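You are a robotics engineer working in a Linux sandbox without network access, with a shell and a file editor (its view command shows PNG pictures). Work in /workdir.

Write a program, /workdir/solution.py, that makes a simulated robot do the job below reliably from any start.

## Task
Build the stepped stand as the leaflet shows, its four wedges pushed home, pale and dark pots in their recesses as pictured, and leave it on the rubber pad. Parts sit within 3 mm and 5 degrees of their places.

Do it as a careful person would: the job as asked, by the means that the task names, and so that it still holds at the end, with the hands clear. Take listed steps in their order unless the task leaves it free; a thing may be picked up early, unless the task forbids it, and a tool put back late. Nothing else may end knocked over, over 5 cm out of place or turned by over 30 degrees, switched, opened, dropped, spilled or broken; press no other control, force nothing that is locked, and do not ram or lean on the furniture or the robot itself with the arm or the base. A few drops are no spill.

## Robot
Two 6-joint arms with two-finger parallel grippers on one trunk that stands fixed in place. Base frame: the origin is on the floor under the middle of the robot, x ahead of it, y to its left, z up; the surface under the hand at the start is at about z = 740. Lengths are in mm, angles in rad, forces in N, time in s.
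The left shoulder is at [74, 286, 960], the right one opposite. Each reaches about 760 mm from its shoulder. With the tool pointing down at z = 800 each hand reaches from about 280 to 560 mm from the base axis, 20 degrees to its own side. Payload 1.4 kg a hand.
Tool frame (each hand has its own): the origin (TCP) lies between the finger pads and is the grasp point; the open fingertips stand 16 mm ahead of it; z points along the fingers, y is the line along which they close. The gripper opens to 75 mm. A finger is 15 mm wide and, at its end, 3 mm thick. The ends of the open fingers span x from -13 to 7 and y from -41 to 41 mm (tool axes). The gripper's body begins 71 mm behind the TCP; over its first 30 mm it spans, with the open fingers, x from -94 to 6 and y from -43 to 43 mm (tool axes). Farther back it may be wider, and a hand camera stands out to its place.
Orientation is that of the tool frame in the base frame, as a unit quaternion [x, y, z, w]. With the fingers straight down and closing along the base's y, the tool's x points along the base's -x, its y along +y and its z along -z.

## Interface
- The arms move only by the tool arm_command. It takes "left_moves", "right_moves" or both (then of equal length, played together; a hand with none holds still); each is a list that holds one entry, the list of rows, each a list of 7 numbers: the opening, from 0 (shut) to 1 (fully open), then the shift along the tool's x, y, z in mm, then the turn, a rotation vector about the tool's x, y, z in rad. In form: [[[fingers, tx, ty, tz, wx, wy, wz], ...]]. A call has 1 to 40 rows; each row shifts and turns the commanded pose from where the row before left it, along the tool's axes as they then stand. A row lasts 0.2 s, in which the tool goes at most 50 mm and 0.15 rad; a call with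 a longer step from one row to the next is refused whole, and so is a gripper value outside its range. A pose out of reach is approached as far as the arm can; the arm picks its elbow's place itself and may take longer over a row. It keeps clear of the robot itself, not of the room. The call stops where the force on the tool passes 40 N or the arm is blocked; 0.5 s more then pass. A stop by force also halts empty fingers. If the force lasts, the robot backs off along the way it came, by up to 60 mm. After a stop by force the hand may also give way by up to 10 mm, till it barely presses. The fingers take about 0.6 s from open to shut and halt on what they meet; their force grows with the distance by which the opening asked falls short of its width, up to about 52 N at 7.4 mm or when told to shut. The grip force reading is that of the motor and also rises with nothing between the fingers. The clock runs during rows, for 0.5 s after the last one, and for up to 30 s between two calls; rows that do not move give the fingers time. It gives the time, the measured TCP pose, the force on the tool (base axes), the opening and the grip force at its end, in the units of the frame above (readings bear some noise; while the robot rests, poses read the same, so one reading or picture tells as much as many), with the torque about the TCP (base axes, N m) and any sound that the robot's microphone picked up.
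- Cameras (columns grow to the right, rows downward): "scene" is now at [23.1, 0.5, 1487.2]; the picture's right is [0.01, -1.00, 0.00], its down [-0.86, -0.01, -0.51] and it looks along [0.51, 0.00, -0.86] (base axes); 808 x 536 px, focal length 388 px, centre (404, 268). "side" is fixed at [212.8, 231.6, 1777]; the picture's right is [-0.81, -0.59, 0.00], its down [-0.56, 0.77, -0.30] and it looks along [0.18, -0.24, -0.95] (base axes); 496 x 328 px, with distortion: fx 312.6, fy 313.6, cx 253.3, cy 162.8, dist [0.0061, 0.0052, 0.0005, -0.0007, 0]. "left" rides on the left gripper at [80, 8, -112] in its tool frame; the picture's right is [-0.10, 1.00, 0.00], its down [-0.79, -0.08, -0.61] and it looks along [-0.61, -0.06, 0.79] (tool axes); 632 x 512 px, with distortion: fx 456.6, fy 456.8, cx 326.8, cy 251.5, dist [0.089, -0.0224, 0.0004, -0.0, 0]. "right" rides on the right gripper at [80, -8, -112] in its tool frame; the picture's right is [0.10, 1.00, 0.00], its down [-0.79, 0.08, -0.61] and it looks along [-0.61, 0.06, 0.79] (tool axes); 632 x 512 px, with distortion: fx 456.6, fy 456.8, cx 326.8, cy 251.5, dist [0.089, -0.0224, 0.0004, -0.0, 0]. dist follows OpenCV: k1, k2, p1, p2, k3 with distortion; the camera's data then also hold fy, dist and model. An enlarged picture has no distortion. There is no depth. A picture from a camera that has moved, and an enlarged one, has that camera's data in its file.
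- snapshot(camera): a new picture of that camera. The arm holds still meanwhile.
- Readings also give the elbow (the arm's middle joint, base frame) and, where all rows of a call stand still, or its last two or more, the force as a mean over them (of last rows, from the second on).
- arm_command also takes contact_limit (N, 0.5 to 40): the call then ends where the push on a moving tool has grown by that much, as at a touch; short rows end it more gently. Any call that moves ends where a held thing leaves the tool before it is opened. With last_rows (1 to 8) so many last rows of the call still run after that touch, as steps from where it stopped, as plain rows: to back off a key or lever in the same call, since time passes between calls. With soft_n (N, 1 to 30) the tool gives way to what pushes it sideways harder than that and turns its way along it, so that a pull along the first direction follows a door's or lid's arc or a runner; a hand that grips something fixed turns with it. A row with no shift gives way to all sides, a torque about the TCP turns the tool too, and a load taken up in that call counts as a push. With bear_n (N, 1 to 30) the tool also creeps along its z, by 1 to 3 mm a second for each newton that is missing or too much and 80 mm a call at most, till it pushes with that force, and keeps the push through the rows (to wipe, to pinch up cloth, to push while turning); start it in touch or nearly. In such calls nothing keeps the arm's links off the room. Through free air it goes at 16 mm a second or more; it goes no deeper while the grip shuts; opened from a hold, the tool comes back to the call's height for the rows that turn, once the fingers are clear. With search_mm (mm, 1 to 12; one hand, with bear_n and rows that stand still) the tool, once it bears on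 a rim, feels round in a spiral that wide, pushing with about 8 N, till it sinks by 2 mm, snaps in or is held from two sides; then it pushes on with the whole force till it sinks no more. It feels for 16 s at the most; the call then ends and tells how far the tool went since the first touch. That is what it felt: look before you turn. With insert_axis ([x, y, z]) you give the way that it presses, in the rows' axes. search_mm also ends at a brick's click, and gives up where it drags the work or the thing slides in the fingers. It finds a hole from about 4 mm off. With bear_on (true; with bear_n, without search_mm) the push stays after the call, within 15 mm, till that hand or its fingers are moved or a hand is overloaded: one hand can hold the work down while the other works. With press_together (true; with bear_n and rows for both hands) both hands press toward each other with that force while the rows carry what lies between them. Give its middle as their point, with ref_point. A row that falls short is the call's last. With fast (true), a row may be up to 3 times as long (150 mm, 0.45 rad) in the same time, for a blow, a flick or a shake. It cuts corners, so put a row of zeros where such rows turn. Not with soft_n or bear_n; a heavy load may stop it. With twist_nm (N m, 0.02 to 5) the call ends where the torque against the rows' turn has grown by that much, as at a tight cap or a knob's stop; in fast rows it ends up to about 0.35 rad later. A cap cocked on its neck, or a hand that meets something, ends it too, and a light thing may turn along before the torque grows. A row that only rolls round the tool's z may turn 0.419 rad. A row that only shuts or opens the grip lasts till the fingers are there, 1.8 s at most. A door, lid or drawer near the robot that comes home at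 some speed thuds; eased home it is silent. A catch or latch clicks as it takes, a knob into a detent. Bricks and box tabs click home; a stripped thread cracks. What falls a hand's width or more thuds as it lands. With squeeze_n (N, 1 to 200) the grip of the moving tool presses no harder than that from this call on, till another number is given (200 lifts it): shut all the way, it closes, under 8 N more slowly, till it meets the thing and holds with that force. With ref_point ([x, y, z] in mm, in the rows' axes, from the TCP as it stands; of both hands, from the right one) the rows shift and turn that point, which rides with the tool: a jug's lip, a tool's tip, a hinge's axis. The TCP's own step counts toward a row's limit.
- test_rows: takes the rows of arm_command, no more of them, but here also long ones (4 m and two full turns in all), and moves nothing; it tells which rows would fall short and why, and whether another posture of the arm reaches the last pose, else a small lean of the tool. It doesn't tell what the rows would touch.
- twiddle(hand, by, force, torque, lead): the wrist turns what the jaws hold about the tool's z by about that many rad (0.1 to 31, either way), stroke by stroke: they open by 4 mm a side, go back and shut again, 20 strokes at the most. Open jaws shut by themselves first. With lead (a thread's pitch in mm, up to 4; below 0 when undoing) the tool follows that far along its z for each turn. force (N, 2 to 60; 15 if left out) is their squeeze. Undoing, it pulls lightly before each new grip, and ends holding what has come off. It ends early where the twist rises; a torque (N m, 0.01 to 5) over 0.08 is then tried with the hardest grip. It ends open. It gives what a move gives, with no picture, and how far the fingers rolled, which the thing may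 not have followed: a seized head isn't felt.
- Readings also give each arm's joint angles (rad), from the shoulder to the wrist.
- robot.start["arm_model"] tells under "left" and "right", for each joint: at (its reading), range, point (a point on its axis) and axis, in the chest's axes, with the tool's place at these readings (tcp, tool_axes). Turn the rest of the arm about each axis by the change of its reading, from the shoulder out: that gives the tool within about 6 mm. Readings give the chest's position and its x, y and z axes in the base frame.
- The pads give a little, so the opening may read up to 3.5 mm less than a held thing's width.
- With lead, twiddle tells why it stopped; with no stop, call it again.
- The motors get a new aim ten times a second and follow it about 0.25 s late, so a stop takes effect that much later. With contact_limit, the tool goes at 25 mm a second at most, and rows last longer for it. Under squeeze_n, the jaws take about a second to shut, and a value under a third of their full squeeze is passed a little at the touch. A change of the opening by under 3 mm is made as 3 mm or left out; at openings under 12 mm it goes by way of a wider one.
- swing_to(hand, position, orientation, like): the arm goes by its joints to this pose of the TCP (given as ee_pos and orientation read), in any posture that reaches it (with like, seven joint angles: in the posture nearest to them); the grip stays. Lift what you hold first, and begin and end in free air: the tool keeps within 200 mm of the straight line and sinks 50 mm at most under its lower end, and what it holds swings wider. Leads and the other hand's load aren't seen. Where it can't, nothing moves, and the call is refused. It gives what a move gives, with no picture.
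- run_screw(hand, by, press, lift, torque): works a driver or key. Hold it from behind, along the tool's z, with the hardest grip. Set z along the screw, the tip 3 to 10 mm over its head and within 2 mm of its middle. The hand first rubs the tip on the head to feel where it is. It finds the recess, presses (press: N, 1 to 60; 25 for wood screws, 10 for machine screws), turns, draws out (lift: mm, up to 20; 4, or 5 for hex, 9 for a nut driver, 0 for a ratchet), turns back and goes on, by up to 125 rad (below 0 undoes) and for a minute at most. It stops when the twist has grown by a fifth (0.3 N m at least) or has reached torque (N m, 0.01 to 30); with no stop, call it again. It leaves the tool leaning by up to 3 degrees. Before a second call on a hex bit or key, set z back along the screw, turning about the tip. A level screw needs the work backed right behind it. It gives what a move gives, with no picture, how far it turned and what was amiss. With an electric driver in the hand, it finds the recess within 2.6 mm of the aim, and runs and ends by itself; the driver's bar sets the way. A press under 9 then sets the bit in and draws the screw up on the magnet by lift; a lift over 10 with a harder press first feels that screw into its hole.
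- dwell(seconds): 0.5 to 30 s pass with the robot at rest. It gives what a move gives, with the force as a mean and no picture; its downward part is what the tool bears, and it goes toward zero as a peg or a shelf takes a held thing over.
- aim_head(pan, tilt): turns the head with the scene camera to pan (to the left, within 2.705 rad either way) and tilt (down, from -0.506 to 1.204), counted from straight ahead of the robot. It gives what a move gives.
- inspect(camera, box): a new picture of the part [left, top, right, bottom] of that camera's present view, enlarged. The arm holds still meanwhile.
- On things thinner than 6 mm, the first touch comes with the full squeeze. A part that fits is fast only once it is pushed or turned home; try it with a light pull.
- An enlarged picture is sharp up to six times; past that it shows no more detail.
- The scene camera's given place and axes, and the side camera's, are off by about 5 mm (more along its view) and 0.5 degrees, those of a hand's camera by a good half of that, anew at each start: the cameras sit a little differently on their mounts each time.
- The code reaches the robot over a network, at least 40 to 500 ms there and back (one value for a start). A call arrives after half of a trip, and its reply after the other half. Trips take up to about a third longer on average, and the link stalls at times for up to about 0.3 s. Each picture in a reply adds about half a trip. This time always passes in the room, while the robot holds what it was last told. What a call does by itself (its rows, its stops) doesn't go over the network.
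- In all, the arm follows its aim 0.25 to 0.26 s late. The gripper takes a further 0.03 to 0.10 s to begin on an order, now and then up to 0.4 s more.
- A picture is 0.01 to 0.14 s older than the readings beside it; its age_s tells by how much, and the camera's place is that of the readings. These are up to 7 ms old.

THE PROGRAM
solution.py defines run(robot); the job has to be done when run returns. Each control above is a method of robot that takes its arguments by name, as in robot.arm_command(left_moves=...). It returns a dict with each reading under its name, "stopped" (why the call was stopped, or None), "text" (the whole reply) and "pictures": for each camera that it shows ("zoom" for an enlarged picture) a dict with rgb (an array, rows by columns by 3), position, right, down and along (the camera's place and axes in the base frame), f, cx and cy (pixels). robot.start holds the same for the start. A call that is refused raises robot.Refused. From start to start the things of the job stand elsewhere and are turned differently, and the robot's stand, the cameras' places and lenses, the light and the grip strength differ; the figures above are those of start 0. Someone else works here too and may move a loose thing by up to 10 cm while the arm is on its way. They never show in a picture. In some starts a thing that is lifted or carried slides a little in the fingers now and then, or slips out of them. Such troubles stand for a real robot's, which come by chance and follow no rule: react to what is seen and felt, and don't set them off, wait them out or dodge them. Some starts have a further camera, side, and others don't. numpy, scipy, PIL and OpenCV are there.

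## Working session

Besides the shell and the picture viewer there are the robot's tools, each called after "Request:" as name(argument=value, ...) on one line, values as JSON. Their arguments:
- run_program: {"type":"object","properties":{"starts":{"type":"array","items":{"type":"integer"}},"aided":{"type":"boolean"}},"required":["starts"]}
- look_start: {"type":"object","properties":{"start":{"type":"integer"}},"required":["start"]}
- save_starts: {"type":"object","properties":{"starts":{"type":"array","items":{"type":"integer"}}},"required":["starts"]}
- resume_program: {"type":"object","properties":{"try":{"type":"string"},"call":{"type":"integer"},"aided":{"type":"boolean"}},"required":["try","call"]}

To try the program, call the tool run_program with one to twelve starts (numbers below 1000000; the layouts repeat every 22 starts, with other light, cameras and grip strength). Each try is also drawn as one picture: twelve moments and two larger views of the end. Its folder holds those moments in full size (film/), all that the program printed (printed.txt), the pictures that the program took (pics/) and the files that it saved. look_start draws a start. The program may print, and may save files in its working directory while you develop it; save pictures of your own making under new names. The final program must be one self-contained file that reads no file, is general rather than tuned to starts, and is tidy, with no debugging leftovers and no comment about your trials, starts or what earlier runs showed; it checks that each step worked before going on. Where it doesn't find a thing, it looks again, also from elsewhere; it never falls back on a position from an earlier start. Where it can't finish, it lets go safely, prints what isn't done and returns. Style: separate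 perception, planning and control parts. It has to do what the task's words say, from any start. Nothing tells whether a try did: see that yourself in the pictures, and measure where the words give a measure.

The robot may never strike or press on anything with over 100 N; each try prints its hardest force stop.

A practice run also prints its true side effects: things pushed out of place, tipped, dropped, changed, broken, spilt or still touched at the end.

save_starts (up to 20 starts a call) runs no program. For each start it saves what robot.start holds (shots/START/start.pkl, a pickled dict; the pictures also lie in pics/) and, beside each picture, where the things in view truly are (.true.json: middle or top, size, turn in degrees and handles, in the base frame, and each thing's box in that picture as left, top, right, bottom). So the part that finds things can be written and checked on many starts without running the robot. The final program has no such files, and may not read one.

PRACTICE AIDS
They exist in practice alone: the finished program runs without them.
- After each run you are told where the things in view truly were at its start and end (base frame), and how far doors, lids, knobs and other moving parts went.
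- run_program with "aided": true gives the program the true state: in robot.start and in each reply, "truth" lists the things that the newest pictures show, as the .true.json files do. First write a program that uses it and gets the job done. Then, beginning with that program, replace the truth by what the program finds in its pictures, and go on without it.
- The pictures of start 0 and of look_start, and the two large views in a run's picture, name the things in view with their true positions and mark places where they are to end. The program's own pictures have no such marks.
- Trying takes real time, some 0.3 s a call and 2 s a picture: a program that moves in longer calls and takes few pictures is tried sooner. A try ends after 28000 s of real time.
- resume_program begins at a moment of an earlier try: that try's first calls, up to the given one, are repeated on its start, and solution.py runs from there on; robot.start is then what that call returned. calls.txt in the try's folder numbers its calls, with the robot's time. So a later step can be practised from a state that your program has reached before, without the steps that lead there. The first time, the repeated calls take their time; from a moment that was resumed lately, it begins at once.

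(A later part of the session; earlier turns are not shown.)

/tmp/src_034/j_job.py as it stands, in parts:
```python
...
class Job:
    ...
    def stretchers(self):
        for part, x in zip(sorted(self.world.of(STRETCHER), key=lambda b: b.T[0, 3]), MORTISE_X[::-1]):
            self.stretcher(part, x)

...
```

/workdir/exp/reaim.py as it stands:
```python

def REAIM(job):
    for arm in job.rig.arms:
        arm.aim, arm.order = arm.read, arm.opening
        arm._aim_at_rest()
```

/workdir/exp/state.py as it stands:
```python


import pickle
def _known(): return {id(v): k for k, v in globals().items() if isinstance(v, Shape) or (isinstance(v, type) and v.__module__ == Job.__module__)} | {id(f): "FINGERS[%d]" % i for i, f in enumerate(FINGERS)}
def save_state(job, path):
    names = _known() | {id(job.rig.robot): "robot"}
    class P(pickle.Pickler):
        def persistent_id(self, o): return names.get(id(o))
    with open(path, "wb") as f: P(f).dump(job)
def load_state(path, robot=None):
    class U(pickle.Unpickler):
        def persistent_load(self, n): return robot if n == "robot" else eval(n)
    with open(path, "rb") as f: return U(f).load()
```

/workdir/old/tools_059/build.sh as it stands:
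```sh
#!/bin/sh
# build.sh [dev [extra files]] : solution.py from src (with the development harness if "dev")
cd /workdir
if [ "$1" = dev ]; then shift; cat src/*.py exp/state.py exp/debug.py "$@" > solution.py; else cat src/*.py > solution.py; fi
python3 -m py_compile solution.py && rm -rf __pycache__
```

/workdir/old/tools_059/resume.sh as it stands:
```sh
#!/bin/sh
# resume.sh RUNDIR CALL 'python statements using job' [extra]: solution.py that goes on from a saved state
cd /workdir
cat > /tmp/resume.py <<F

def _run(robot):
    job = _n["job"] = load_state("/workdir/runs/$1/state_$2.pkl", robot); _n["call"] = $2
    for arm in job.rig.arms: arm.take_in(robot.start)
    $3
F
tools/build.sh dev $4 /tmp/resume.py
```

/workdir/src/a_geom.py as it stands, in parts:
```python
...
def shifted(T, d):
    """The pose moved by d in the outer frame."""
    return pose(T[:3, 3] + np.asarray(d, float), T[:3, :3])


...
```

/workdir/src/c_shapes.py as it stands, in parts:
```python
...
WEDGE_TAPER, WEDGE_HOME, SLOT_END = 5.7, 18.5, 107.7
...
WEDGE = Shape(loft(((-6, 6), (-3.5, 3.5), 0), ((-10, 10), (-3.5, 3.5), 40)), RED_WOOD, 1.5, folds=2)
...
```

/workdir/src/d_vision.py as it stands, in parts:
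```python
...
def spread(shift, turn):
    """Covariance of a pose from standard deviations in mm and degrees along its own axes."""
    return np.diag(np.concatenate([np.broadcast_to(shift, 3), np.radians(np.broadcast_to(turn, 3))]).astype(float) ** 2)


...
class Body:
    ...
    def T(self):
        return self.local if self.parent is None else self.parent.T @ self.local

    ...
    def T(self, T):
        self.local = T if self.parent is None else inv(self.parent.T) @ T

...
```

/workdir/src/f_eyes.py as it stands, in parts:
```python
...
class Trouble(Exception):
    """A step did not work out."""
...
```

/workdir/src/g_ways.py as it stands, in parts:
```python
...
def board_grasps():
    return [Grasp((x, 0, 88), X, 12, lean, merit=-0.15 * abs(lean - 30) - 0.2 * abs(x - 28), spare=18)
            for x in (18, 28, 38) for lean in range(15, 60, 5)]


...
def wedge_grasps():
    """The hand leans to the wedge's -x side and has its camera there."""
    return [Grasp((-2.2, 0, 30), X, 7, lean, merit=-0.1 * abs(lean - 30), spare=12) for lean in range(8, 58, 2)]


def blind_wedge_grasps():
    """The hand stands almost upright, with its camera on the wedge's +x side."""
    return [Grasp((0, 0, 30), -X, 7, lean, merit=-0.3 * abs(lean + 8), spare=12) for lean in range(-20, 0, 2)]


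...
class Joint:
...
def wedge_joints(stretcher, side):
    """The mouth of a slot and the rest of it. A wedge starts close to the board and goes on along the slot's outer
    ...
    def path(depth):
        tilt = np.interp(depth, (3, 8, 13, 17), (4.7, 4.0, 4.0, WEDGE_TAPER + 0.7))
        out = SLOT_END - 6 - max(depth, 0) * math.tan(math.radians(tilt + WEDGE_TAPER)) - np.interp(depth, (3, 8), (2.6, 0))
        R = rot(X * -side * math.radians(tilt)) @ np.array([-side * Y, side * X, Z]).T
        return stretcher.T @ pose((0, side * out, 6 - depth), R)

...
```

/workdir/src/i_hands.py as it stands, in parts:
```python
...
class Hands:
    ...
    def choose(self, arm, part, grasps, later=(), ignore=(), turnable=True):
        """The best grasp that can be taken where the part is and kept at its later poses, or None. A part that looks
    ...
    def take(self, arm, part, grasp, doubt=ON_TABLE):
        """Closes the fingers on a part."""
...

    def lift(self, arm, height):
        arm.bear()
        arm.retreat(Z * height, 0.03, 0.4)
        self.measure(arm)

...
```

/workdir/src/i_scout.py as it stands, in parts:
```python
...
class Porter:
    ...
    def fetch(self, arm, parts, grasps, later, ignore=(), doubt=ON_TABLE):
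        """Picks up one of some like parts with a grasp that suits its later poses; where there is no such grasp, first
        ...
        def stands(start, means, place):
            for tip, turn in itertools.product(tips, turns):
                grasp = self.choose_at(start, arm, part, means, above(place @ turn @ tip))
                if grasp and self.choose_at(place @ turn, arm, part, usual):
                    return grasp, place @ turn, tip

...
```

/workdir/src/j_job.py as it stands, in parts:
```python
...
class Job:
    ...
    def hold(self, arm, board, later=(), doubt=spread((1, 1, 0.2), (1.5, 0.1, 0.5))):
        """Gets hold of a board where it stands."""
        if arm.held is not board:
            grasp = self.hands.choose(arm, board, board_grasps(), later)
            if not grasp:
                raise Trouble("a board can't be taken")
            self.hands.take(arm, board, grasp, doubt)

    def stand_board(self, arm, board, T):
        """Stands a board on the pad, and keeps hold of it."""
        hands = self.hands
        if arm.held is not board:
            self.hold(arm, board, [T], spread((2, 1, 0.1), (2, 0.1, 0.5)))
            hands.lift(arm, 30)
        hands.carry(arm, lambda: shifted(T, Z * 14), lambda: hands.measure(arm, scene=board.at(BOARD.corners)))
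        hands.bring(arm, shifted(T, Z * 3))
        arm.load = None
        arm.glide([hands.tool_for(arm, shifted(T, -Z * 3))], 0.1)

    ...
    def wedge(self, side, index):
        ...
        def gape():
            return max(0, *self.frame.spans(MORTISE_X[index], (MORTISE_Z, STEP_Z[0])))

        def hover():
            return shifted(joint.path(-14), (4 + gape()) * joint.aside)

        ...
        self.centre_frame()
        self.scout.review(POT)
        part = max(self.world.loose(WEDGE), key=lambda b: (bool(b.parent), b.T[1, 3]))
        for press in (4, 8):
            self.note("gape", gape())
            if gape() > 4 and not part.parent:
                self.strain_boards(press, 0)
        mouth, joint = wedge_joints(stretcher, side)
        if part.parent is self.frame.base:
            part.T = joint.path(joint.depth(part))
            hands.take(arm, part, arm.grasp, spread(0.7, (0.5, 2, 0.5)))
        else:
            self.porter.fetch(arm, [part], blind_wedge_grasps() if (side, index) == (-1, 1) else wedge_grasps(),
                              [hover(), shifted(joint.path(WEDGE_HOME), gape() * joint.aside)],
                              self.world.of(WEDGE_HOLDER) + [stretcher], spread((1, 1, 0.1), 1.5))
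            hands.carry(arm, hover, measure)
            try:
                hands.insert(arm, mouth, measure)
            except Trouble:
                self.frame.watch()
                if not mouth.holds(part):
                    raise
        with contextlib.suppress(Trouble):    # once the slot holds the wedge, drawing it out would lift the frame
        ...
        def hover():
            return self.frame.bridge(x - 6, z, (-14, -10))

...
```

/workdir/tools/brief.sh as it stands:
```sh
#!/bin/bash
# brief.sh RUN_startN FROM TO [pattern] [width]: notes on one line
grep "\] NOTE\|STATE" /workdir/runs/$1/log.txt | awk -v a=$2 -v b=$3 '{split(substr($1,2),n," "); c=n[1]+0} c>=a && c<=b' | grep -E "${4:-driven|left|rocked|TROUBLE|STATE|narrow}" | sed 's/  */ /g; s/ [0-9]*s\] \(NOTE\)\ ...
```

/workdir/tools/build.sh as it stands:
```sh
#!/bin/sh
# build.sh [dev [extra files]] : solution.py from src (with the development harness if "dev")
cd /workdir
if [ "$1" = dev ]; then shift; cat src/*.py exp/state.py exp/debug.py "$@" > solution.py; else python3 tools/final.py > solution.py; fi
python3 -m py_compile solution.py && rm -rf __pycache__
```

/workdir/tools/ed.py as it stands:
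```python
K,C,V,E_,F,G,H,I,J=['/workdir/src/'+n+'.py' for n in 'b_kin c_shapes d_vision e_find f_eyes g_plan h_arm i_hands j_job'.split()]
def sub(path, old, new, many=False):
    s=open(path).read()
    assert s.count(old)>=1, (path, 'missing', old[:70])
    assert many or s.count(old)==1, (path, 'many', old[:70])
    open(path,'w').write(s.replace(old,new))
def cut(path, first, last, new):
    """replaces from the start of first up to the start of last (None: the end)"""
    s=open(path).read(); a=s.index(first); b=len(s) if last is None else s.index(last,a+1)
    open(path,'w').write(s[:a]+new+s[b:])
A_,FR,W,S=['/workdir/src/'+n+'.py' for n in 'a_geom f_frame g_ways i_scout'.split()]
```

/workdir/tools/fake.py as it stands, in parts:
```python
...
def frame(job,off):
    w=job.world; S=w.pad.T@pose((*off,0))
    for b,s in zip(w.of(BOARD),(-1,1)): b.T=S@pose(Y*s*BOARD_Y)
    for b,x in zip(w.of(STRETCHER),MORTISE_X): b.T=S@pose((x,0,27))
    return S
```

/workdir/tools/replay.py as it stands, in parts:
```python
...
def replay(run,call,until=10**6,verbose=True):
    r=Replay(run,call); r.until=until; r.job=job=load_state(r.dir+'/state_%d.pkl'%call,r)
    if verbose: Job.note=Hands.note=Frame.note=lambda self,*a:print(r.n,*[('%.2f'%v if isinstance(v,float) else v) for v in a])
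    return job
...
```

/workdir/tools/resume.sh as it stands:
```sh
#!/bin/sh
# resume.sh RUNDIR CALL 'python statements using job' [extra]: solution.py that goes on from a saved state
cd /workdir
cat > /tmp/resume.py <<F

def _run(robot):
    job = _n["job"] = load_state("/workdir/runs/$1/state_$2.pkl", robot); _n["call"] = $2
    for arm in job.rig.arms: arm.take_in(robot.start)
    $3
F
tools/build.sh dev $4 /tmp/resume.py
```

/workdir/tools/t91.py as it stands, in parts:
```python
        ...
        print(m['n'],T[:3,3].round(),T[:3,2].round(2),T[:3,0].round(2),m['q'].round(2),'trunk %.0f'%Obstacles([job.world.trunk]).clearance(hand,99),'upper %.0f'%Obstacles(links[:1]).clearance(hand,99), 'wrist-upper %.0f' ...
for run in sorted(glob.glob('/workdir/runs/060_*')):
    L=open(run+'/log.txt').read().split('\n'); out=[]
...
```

Request:
resume_program(try="060_start104", call=486, aided=true)

```text
start 104: the program ran to its end; ended at 969 s after 173 calls; force stops 0; side effects: none; picture: runs/063_start104/film.png
truly, at the start (base frame, mm): rubber pad top [415.0, 0.0, 744.0], turned -90.0 degrees; stepped side board middle [399.0, -179.0, 847.0], turned 0.0 degrees; stepped side board middle [399.0, -231.0, 847.0], turned 0.0 degrees; tenoned stretcher middle [563.0, 267.0, 746.0], turned -93.0 degrees; tenoned stretcher middle [631.0, 186.0, 746.0], turned -87.0 degrees; wedge middle [570.0, -259.0, 765.0], turned 0.0 degrees; wedge middle [570.0, -293.0, 765.0], turned 0.0 degrees; wedge middle [570.0, -327.0, 765.0], turned 0.0 degrees; wedge middle [570.0, -361.0, 765.0], turned 0.0 degrees; step shelf middle [300.0, 266.0, 745.0], turned -91.0 degrees; pale little pot middle [296.0, -299.0, 768.0], turned 93.0 degrees; dark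 little pot middle [291.0, -385.0, 768.0], turned 49.0 degrees; step shelf middle [394.0, 267.0, 745.0], turned -90.0 degrees; dark little pot middle [688.0, -295.0, 768.0], turned -107.0 degrees; pale little pot middle [490.0, -344.0, 768.0], turned 41.0 degrees; step shelf middle [488.0, 266.0, 745.0], turned -91.0 degrees
truly, at the end (base frame, mm): rubber pad top [415.0, 0.0, 744.0], turned -90.0 degrees; stepped side board middle [404.0, -100.0, 847.0], turned 0.0 degrees; stepped side board middle [401.0, 72.0, 846.0], turned 0.0 degrees; tenoned stretcher middle [462.0, -14.0, 772.0], turned -89.0 degrees; tenoned stretcher middle [338.0, -15.0, 772.0], turned -89.0 degrees; wedge middle [339.0, -115.0, 780.0], turned 90.0 degrees; wedge middle [336.0, 85.0, 778.0], turned -88.0 degrees; wedge middle [570.0, -327.0, 765.0], turned 0.0 degrees; wedge middle [570.0, -361.0, 765.0], turned 0.0 degrees; step shelf middle [297.0, 266.0, 745.0], turned -92.0 degrees; pale little pot middle [296.0, -299.0, 768.0], turned 93.0 degrees; dark little pot middle [291.0, -385.0, 768.0], turned 49.0 degrees; step shelf middle [394.0, 267.0, 745.0], turned -90.0 degrees; dark little pot middle [688.0, -295.0, 768.0], turned -107.0 degrees; pale little pot middle [490.0, -344.0, 768.0], turned 41.0 degrees; step shelf middle [488.0, 266.0, 745.0], turned -91.0 degrees
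658 step 11 <run_path>.Trouble: the fingers have missed the wedge
```

```bash
cd /workdir && tools/brief.sh 063_start104 0 2000 "found|driven|left|rocked|TROUBLE|STATE|gape|watch.*0\.[6-9]" 100 | cut -c1-1900; grep -E " l [0-9]+ at" runs/063_start104/log.txt | tail -9 | sed 's/  */ /g' | cut -c1-110
```

```text
494 watch [391.5 -21.6 744. ] [-0. 0. 2.1] [0.7 -85.2 ] [-2.6 0. 2.7] 0.17 [-0.1 83.9 0. ] [-2.4 -0.|495 watch [393.6 -20.9 744. ] [-0. 0. 1.6] [-0.2 -85.5 ] [-2.5 0. 3. ] 0.19 [-0.5 89.8 -0.1] [-0.2 0|495 watch [439.4 -14.4 744. ] [-0. -0. 12.5] [-0. -86.6 ] [0.1 -0. -1.2] 0.87 [-0.7 90.1 0.1] [4.5 -|495 watch [442.1 -26.5 744. ] [0. -0. 12.6] [-0.1 -74. 0.1] [0.1 0. -1.4] 0.82 [-0.8 102.5 ] [4.5 0.|495 watch [408.6 -22.1 744. ] [-0. 0. 11.8] [-0.4 -76.7 ] [-0.2 0. 0.7] 0.29 [1. 82.9 0. ] [-0.6 0. |495 watch [308.3 -38.2 744. ] [-0. -0. 8.] [-0.2 -88. ] [-2.7 0. 1.9] 0.16 [-0.8 85.7 -0. ] [0.6 -0.|495 watch [439.4 -14.4 744. ] [-0. -0. 12.5] [-0. -86.6 ] [0.1 -0. -1.2] 0.87 [-0.7 90.1 0.1] [4.5 -|496 watch [439.3 -13.7 744. ] [0. -0. 12.6] [-0.1 -87.2 ] [0.1 -0. -1.5] 0.75 [-0.5 89.4 0. ] [4.4 -|498 found [356. 69.9 756.7] [-0.1 -2.9 -77.8]|498STATE wedge 1 0 step 11|499 watch [439.3 -13.6 744. ] [0. -0. 12.6] [-0.1 -87.3 ] [0. -0. -1.5] 0.76 [-0.5 89.3 0. ] [4.4 -0|569 watch [390.3 -14.7 744. ] [-0. -0. 1.1] [-0. -86.4 ] [-0.2 -0. -0.6] 0.79 [-0.4 86. 0. ] [-0.1 -|570 gape 0.17|570 gape 0.17|580 TROUBLE the fingers have missed the wedge|586 watch [390.3 -14.7 744. ] [-0. -0. 1.2] [-0. -86.4 ] [-0.3 -0. -0.6] 0.79 [-0.2 86. 0. ] [-0.1 -|586 found None|587 watch [390.3 -14.8 744. ] [-0. -0. 1.2] [-0. -86.4 ] [-0.3 -0. -0.6] 0.80 [-0.2 86. 0. ] [-0.1 -|588 gape 0.13|588 gape 0.13|599 TROUBLE the fingers have missed the wedge|605 watch [390.3 -14.8 744. ] [-0. -0.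 1.2] [-0. -86.4 ] [-0.3 -0. -0.6] 0.79 [-0.2 86. 0. ] [-0.1 -|605 found None|606 watch [390.3 -14.8 744. ] [-0. -0. 1.2] [-0. -86.4 ] [-0.3 -0. -0.6] 0.80 [-0.2 86. 0. ] [-0.1 -|607 gape 0.13|607 gape 0.13|617 TROUBLE the fingers have missed the wedge|623 watch [390.3 -14.8 744. ] [-0. -0. 1.2] [-0. -86.4 ] [-0.3 -0. -0.6] 0.78 [-0.2 86. 0. ] [-0.1 -|623 found None|624 watch [390.3 -14.8 744. ] [-0. -0. 1.2] [

[649 958s] l 3 at [322.5 73.1 877.9] miss [-0.1 -0.3 0.5] F [-1.1 0.5 0. ] o 30.00 stops so far: 1
[651 960s] l 4 at [322.4 73.8 865.5] miss [-0.1 -1.1 -0.6] F [-0.2 0.9 0.7] o 30.00 stops so far: 1
[652 961s] l 3 at [322.7 73.7 862.9] miss [-0.3 -1. -0.5] F [-0.6 -0.3 0.9] o 30.00 stops so far: 1
[653 962s] l 3 at [323. 73.5 862. ] miss [-0.6 -0.8 0.4] F [-1.1 -0.1 0.1] o 30.00 stops so far: 1
[654 964s] l 3 at [322.8 73.4 862. ] miss [-0.5 -0.7 0.4] F [ 0.7 -1.1 0.8] o 30.00 stops so far: 1
[655 965s] l 3 at [322.4 73. 862. ] miss [-0. -0.3 0.4] F [ 0.1 -0.2 -0.5] o 30.00 stops so far: 1
[656 966s] l 1 at [321.9 72.3 861.4] miss [0.4 0.4 1. ] F [ 0.3 -0.3 -0.9] o 0.00 stops so far: 1
[657 967s] l 1 at [321.9 72.4 861.4] miss [0.4 0.3 1. ] F [ 0.3 0.2 -1.1] o 30.00 stops so far: 1
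[658 969s] l 7 at [320.9 72.5 905. ] miss [ 1. -0.1 1.4] F [-0.3 -0.6 -0.3] o 30.00 stops so far: 1
```

```bash
cd /workdir && python3 - <<'E'
exec(open('/workdir/tools/ed.py').read())
sub(I, '''    def lift(self, arm, height):''', '''    def seize(self, arm, part, grasps, doubt, later=(), ignore=()):
        """Takes a part by the best of some grasps, just as it stands."""
        grasp = self.choose(arm, part, grasps, later, ignore, turnable=False)
        if not grasp:
            raise Trouble("the %s can't be taken" % part.name)
        self.take(arm, part, grasp, doubt)

    def lift(self, arm, height):''')
cut(J, "            grasp = self.hands.choose(arm, board, board_grasps(), later)", "\n    def stand_board", '''            self.hands.seize(arm, board, board_grasps(), doubt, later)
''')
sub(J, '''        if part.parent is self.frame.base:
            part.T = joint.path(joint.depth(part))
            hands.take(arm, part, arm.grasp, spread(0.7, (0.5, 2, 0.5)))
        else:
            self.porter.fetch(arm, [part], blind_wedge_grasps() if (side, index) == (-1, 1) else wedge_grasps(),
                              [hover(), shifted(joint.path(WEDGE_HOME), gape() * joint.aside)],
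''', '''        grasps = blind_wedge_grasps() if (side, index) == (-1, 1) else wedge_grasps()
        if part.parent is self.frame.base:
            part.T = joint.path(joint.depth(part))
            hands.seize(arm, part, grasps, spread(0.7, (0.5, 2, 0.5)), ignore=[stretcher])
        else:
            self.porter.fetch(arm, [part], grasps, [hover(), shifted(joint.path(WEDGE_HOME), gape() * joint.aside)],
''')
E
cd tools; cat > t.py <<'E'
from replay import *
import re
for run in sorted(glob.glob('/workdir/runs/060_*')):
    L=open(run+'/log.txt').read().split('\n'); out=[]
    c=[int(re.match(r'\[(\d+)',l).group(1)) for l in L if 'STATE shelf 0' in l]
    if not c: continue
    j=replay(os.path.basename(run),c[0],verbose=False)
    for part,(index,side) in zip([p for p in j.world.placed if p.shape is WEDGE],[(i,s) for i in (0,1) for s in (-1,1)]):
        arm=j.left if side>0 else j.right; st=j.frame.stretchers[index]
        for depth in (8,18.5):
            part.T=wedge_joints(st,side)[1].path(depth)
            g=j.hands.choose(arm,part,blind_wedge_grasps() if (side,index)==(-1,1) else wedge_grasps(),(),[st],False)
            out.append('%.0f'%np.degrees(np.arccos(-g.T[2,2])) if g else '--')
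    print(run[-3:],j.world.pad.T[:2,3].round(),*out)
E
python3 t.py; cd ..; tools/resume.sh 060_start104 384 '_n["call"] = 486; REAIM(job); part = max(job.world.loose(WEDGE), key=lambda b: b.T[1,3]); part.T = pose((355,83,769)); job.recover(Lost(part)); STEPS(job,11,18)' exp/reaim.py
```

```text
100 [425. -49.] 32 36 38 38 2 8 54 56
101 [357. -97.] 30 36 40 38 8 8 56 56
102 [ 418. -105.] 30 36 40 38 2 8 56 56
103 [320.  -5.] 30 36 36 36 8 6 48 52
105 [368. -43.] 30 36 40 38 2 8 56 56
107 [362. -54.] 30 36 38 38 2 8 48 54
t89 [416. -54.] 30 36 32 38 2 8 48 52
t91 [313. -98.] 30 34 38 36 2 8 48 50
t92 [402. -12.] 30 36 30 36 10 8 48 48
```

Request:
resume_program(try="060_start104", call=486, aided=true)

```text
start 104: the program ran to its end; ended at 1533 s after 542 calls; force stops 0; side effects: none; picture: runs/064_start104/film.png
truly, at the start (base frame, mm): rubber pad top [415.0, 0.0, 744.0], turned -90.0 degrees; stepped side board middle [399.0, -179.0, 847.0], turned 0.0 degrees; stepped side board middle [399.0, -231.0, 847.0], turned 0.0 degrees; tenoned stretcher middle [563.0, 267.0, 746.0], turned -93.0 degrees; tenoned stretcher middle [631.0, 186.0, 746.0], turned -87.0 degrees; wedge middle [570.0, -259.0, 765.0], turned 0.0 degrees; wedge middle [570.0, -293.0, 765.0], turned 0.0 degrees; wedge middle [570.0, -327.0, 765.0], turned 0.0 degrees; wedge middle [570.0, -361.0, 765.0], turned 0.0 degrees; step shelf middle [300.0, 266.0, 745.0], turned -91.0 degrees; pale little pot middle [296.0, -299.0, 768.0], turned 93.0 degrees; dark little pot middle [291.0, -385.0, 768.0], turned 49.0 degrees; step shelf middle [394.0, 267.0, 745.0], turned -90.0 degrees; dark little pot middle [688.0, -295.0, 768.0], turned -107.0 degrees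; pale little pot middle [490.0, -344.0, 768.0], turned 41.0 degrees; step shelf middle [488.0, 266.0, 745.0], turned -91.0 degrees
truly, at the end (base frame, mm): rubber pad top [415.0, 0.0, 744.0], turned -90.0 degrees; stepped side board middle [407.0, -96.0, 847.0], turned 2.0 degrees; stepped side board middle [403.0, 75.0, 846.0], turned 1.0 degrees; tenoned stretcher middle [464.0, -9.0, 772.0], turned -89.0 degrees; tenoned stretcher middle [340.0, -12.0, 772.0], turned -88.0 degrees; wedge middle [467.0, -109.0, 778.0], turned -87.0 degrees; wedge middle [462.0, 91.0, 777.0], turned -87.0 degrees; step shelf middle [393.0, -11.0, 839.0], turned -89.0 degrees; pale little pot middle [296.0, -299.0, 768.0], turned 93.0 degrees; dark little pot middle [291.0, -385.0, 768.0], turned 49.0 degrees; step shelf middle [331.0, -12.0, 807.0], turned -89.0 degrees; dark little pot middle [688.0, -295.0, 768.0], turned -107.0 degrees; pale little pot middle [490.0, -344.0, 768.0], turned 41.0 degrees; step shelf middle [455.0, -9.0, 871.0], turned -88.0 degrees; pale little pot middle [572.0, -195.0, 768.0], turned -34.0 degrees; dark little pot middle [400.0, -352.0, 768.0], turned 45.0 degrees
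```

```bash
cd /workdir; tools/brief.sh 064_start104 570 2000 "found|driven|left|rocked|TROUBLE|STATE|narrow" 44
```

```text
582 dr 19.25 [-0.5 -2.5 ] |587 left wedge True 19.70 [1.4 -0.4 -1.4] [-|587STATE wedge -1 1 step 12|654 dr -1.06 |655 ro 1.46 [-0.5 1. ]|666 dr ag 8.50 [-0.6 0.4 ] |676 dr 12.56 [-0. 0.5 ] |686 dr 16.88 [0.1 -0.5 ] |697 dr 20.23 [0.4 -0.6 ] |702 left wedge True 20.01 [-0.6 -0.1 -1.5] [|702STATE wedge 1 1 step 13|770 dr 9.06 |780 dr 17.79 [-0.1 -0. ] |789 dr 17.24 [-0.3 -2. ] |799 dr 20.98 [-0. 0.5 ] |804 left wedge True 21.24 [0.6 -0.2 -2.8] [0|804STATE shelf 0 step 14|806 narrow [-0.7 -1.5 -2.3]|836 dr 6.60 |853 dr 10.25 |858 left shelf True 10.43 [0.3 0.6 -0.4] [-0|858STATE shelf 1 step 15|886 dr 5.97 |911 dr 0.27 |912 ro 11.29 [0.6 7. ]|918 dr ag 10.14 [0.8 -0.8 ] |923 left shelf True 10.09 [0.5 -0.8 -0.4] [-|923STATE shelf 2 step 16|948 dr 6.59 |959 dr 10.46 |964 left shelf True 10.88 [0.3 0.6 -0.5] [-0|964STATE sign step 17|992 dr 18.62 |1007 dr 6.04 |1021 dr 9.31 |1026 left sign True 10.34 [0.2 0.3 ] [-0.2 -|
```

```bash
cd /workdir && rm -rf old/src_065 && cp -r src old/src_065 && tools/build.sh dev && python3 -c "import ast;ast.parse(open('solution.py').read())" && df -h /workdir | tail -1
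```

```text
/dev/vda        252G   28G   54G  35% /
```

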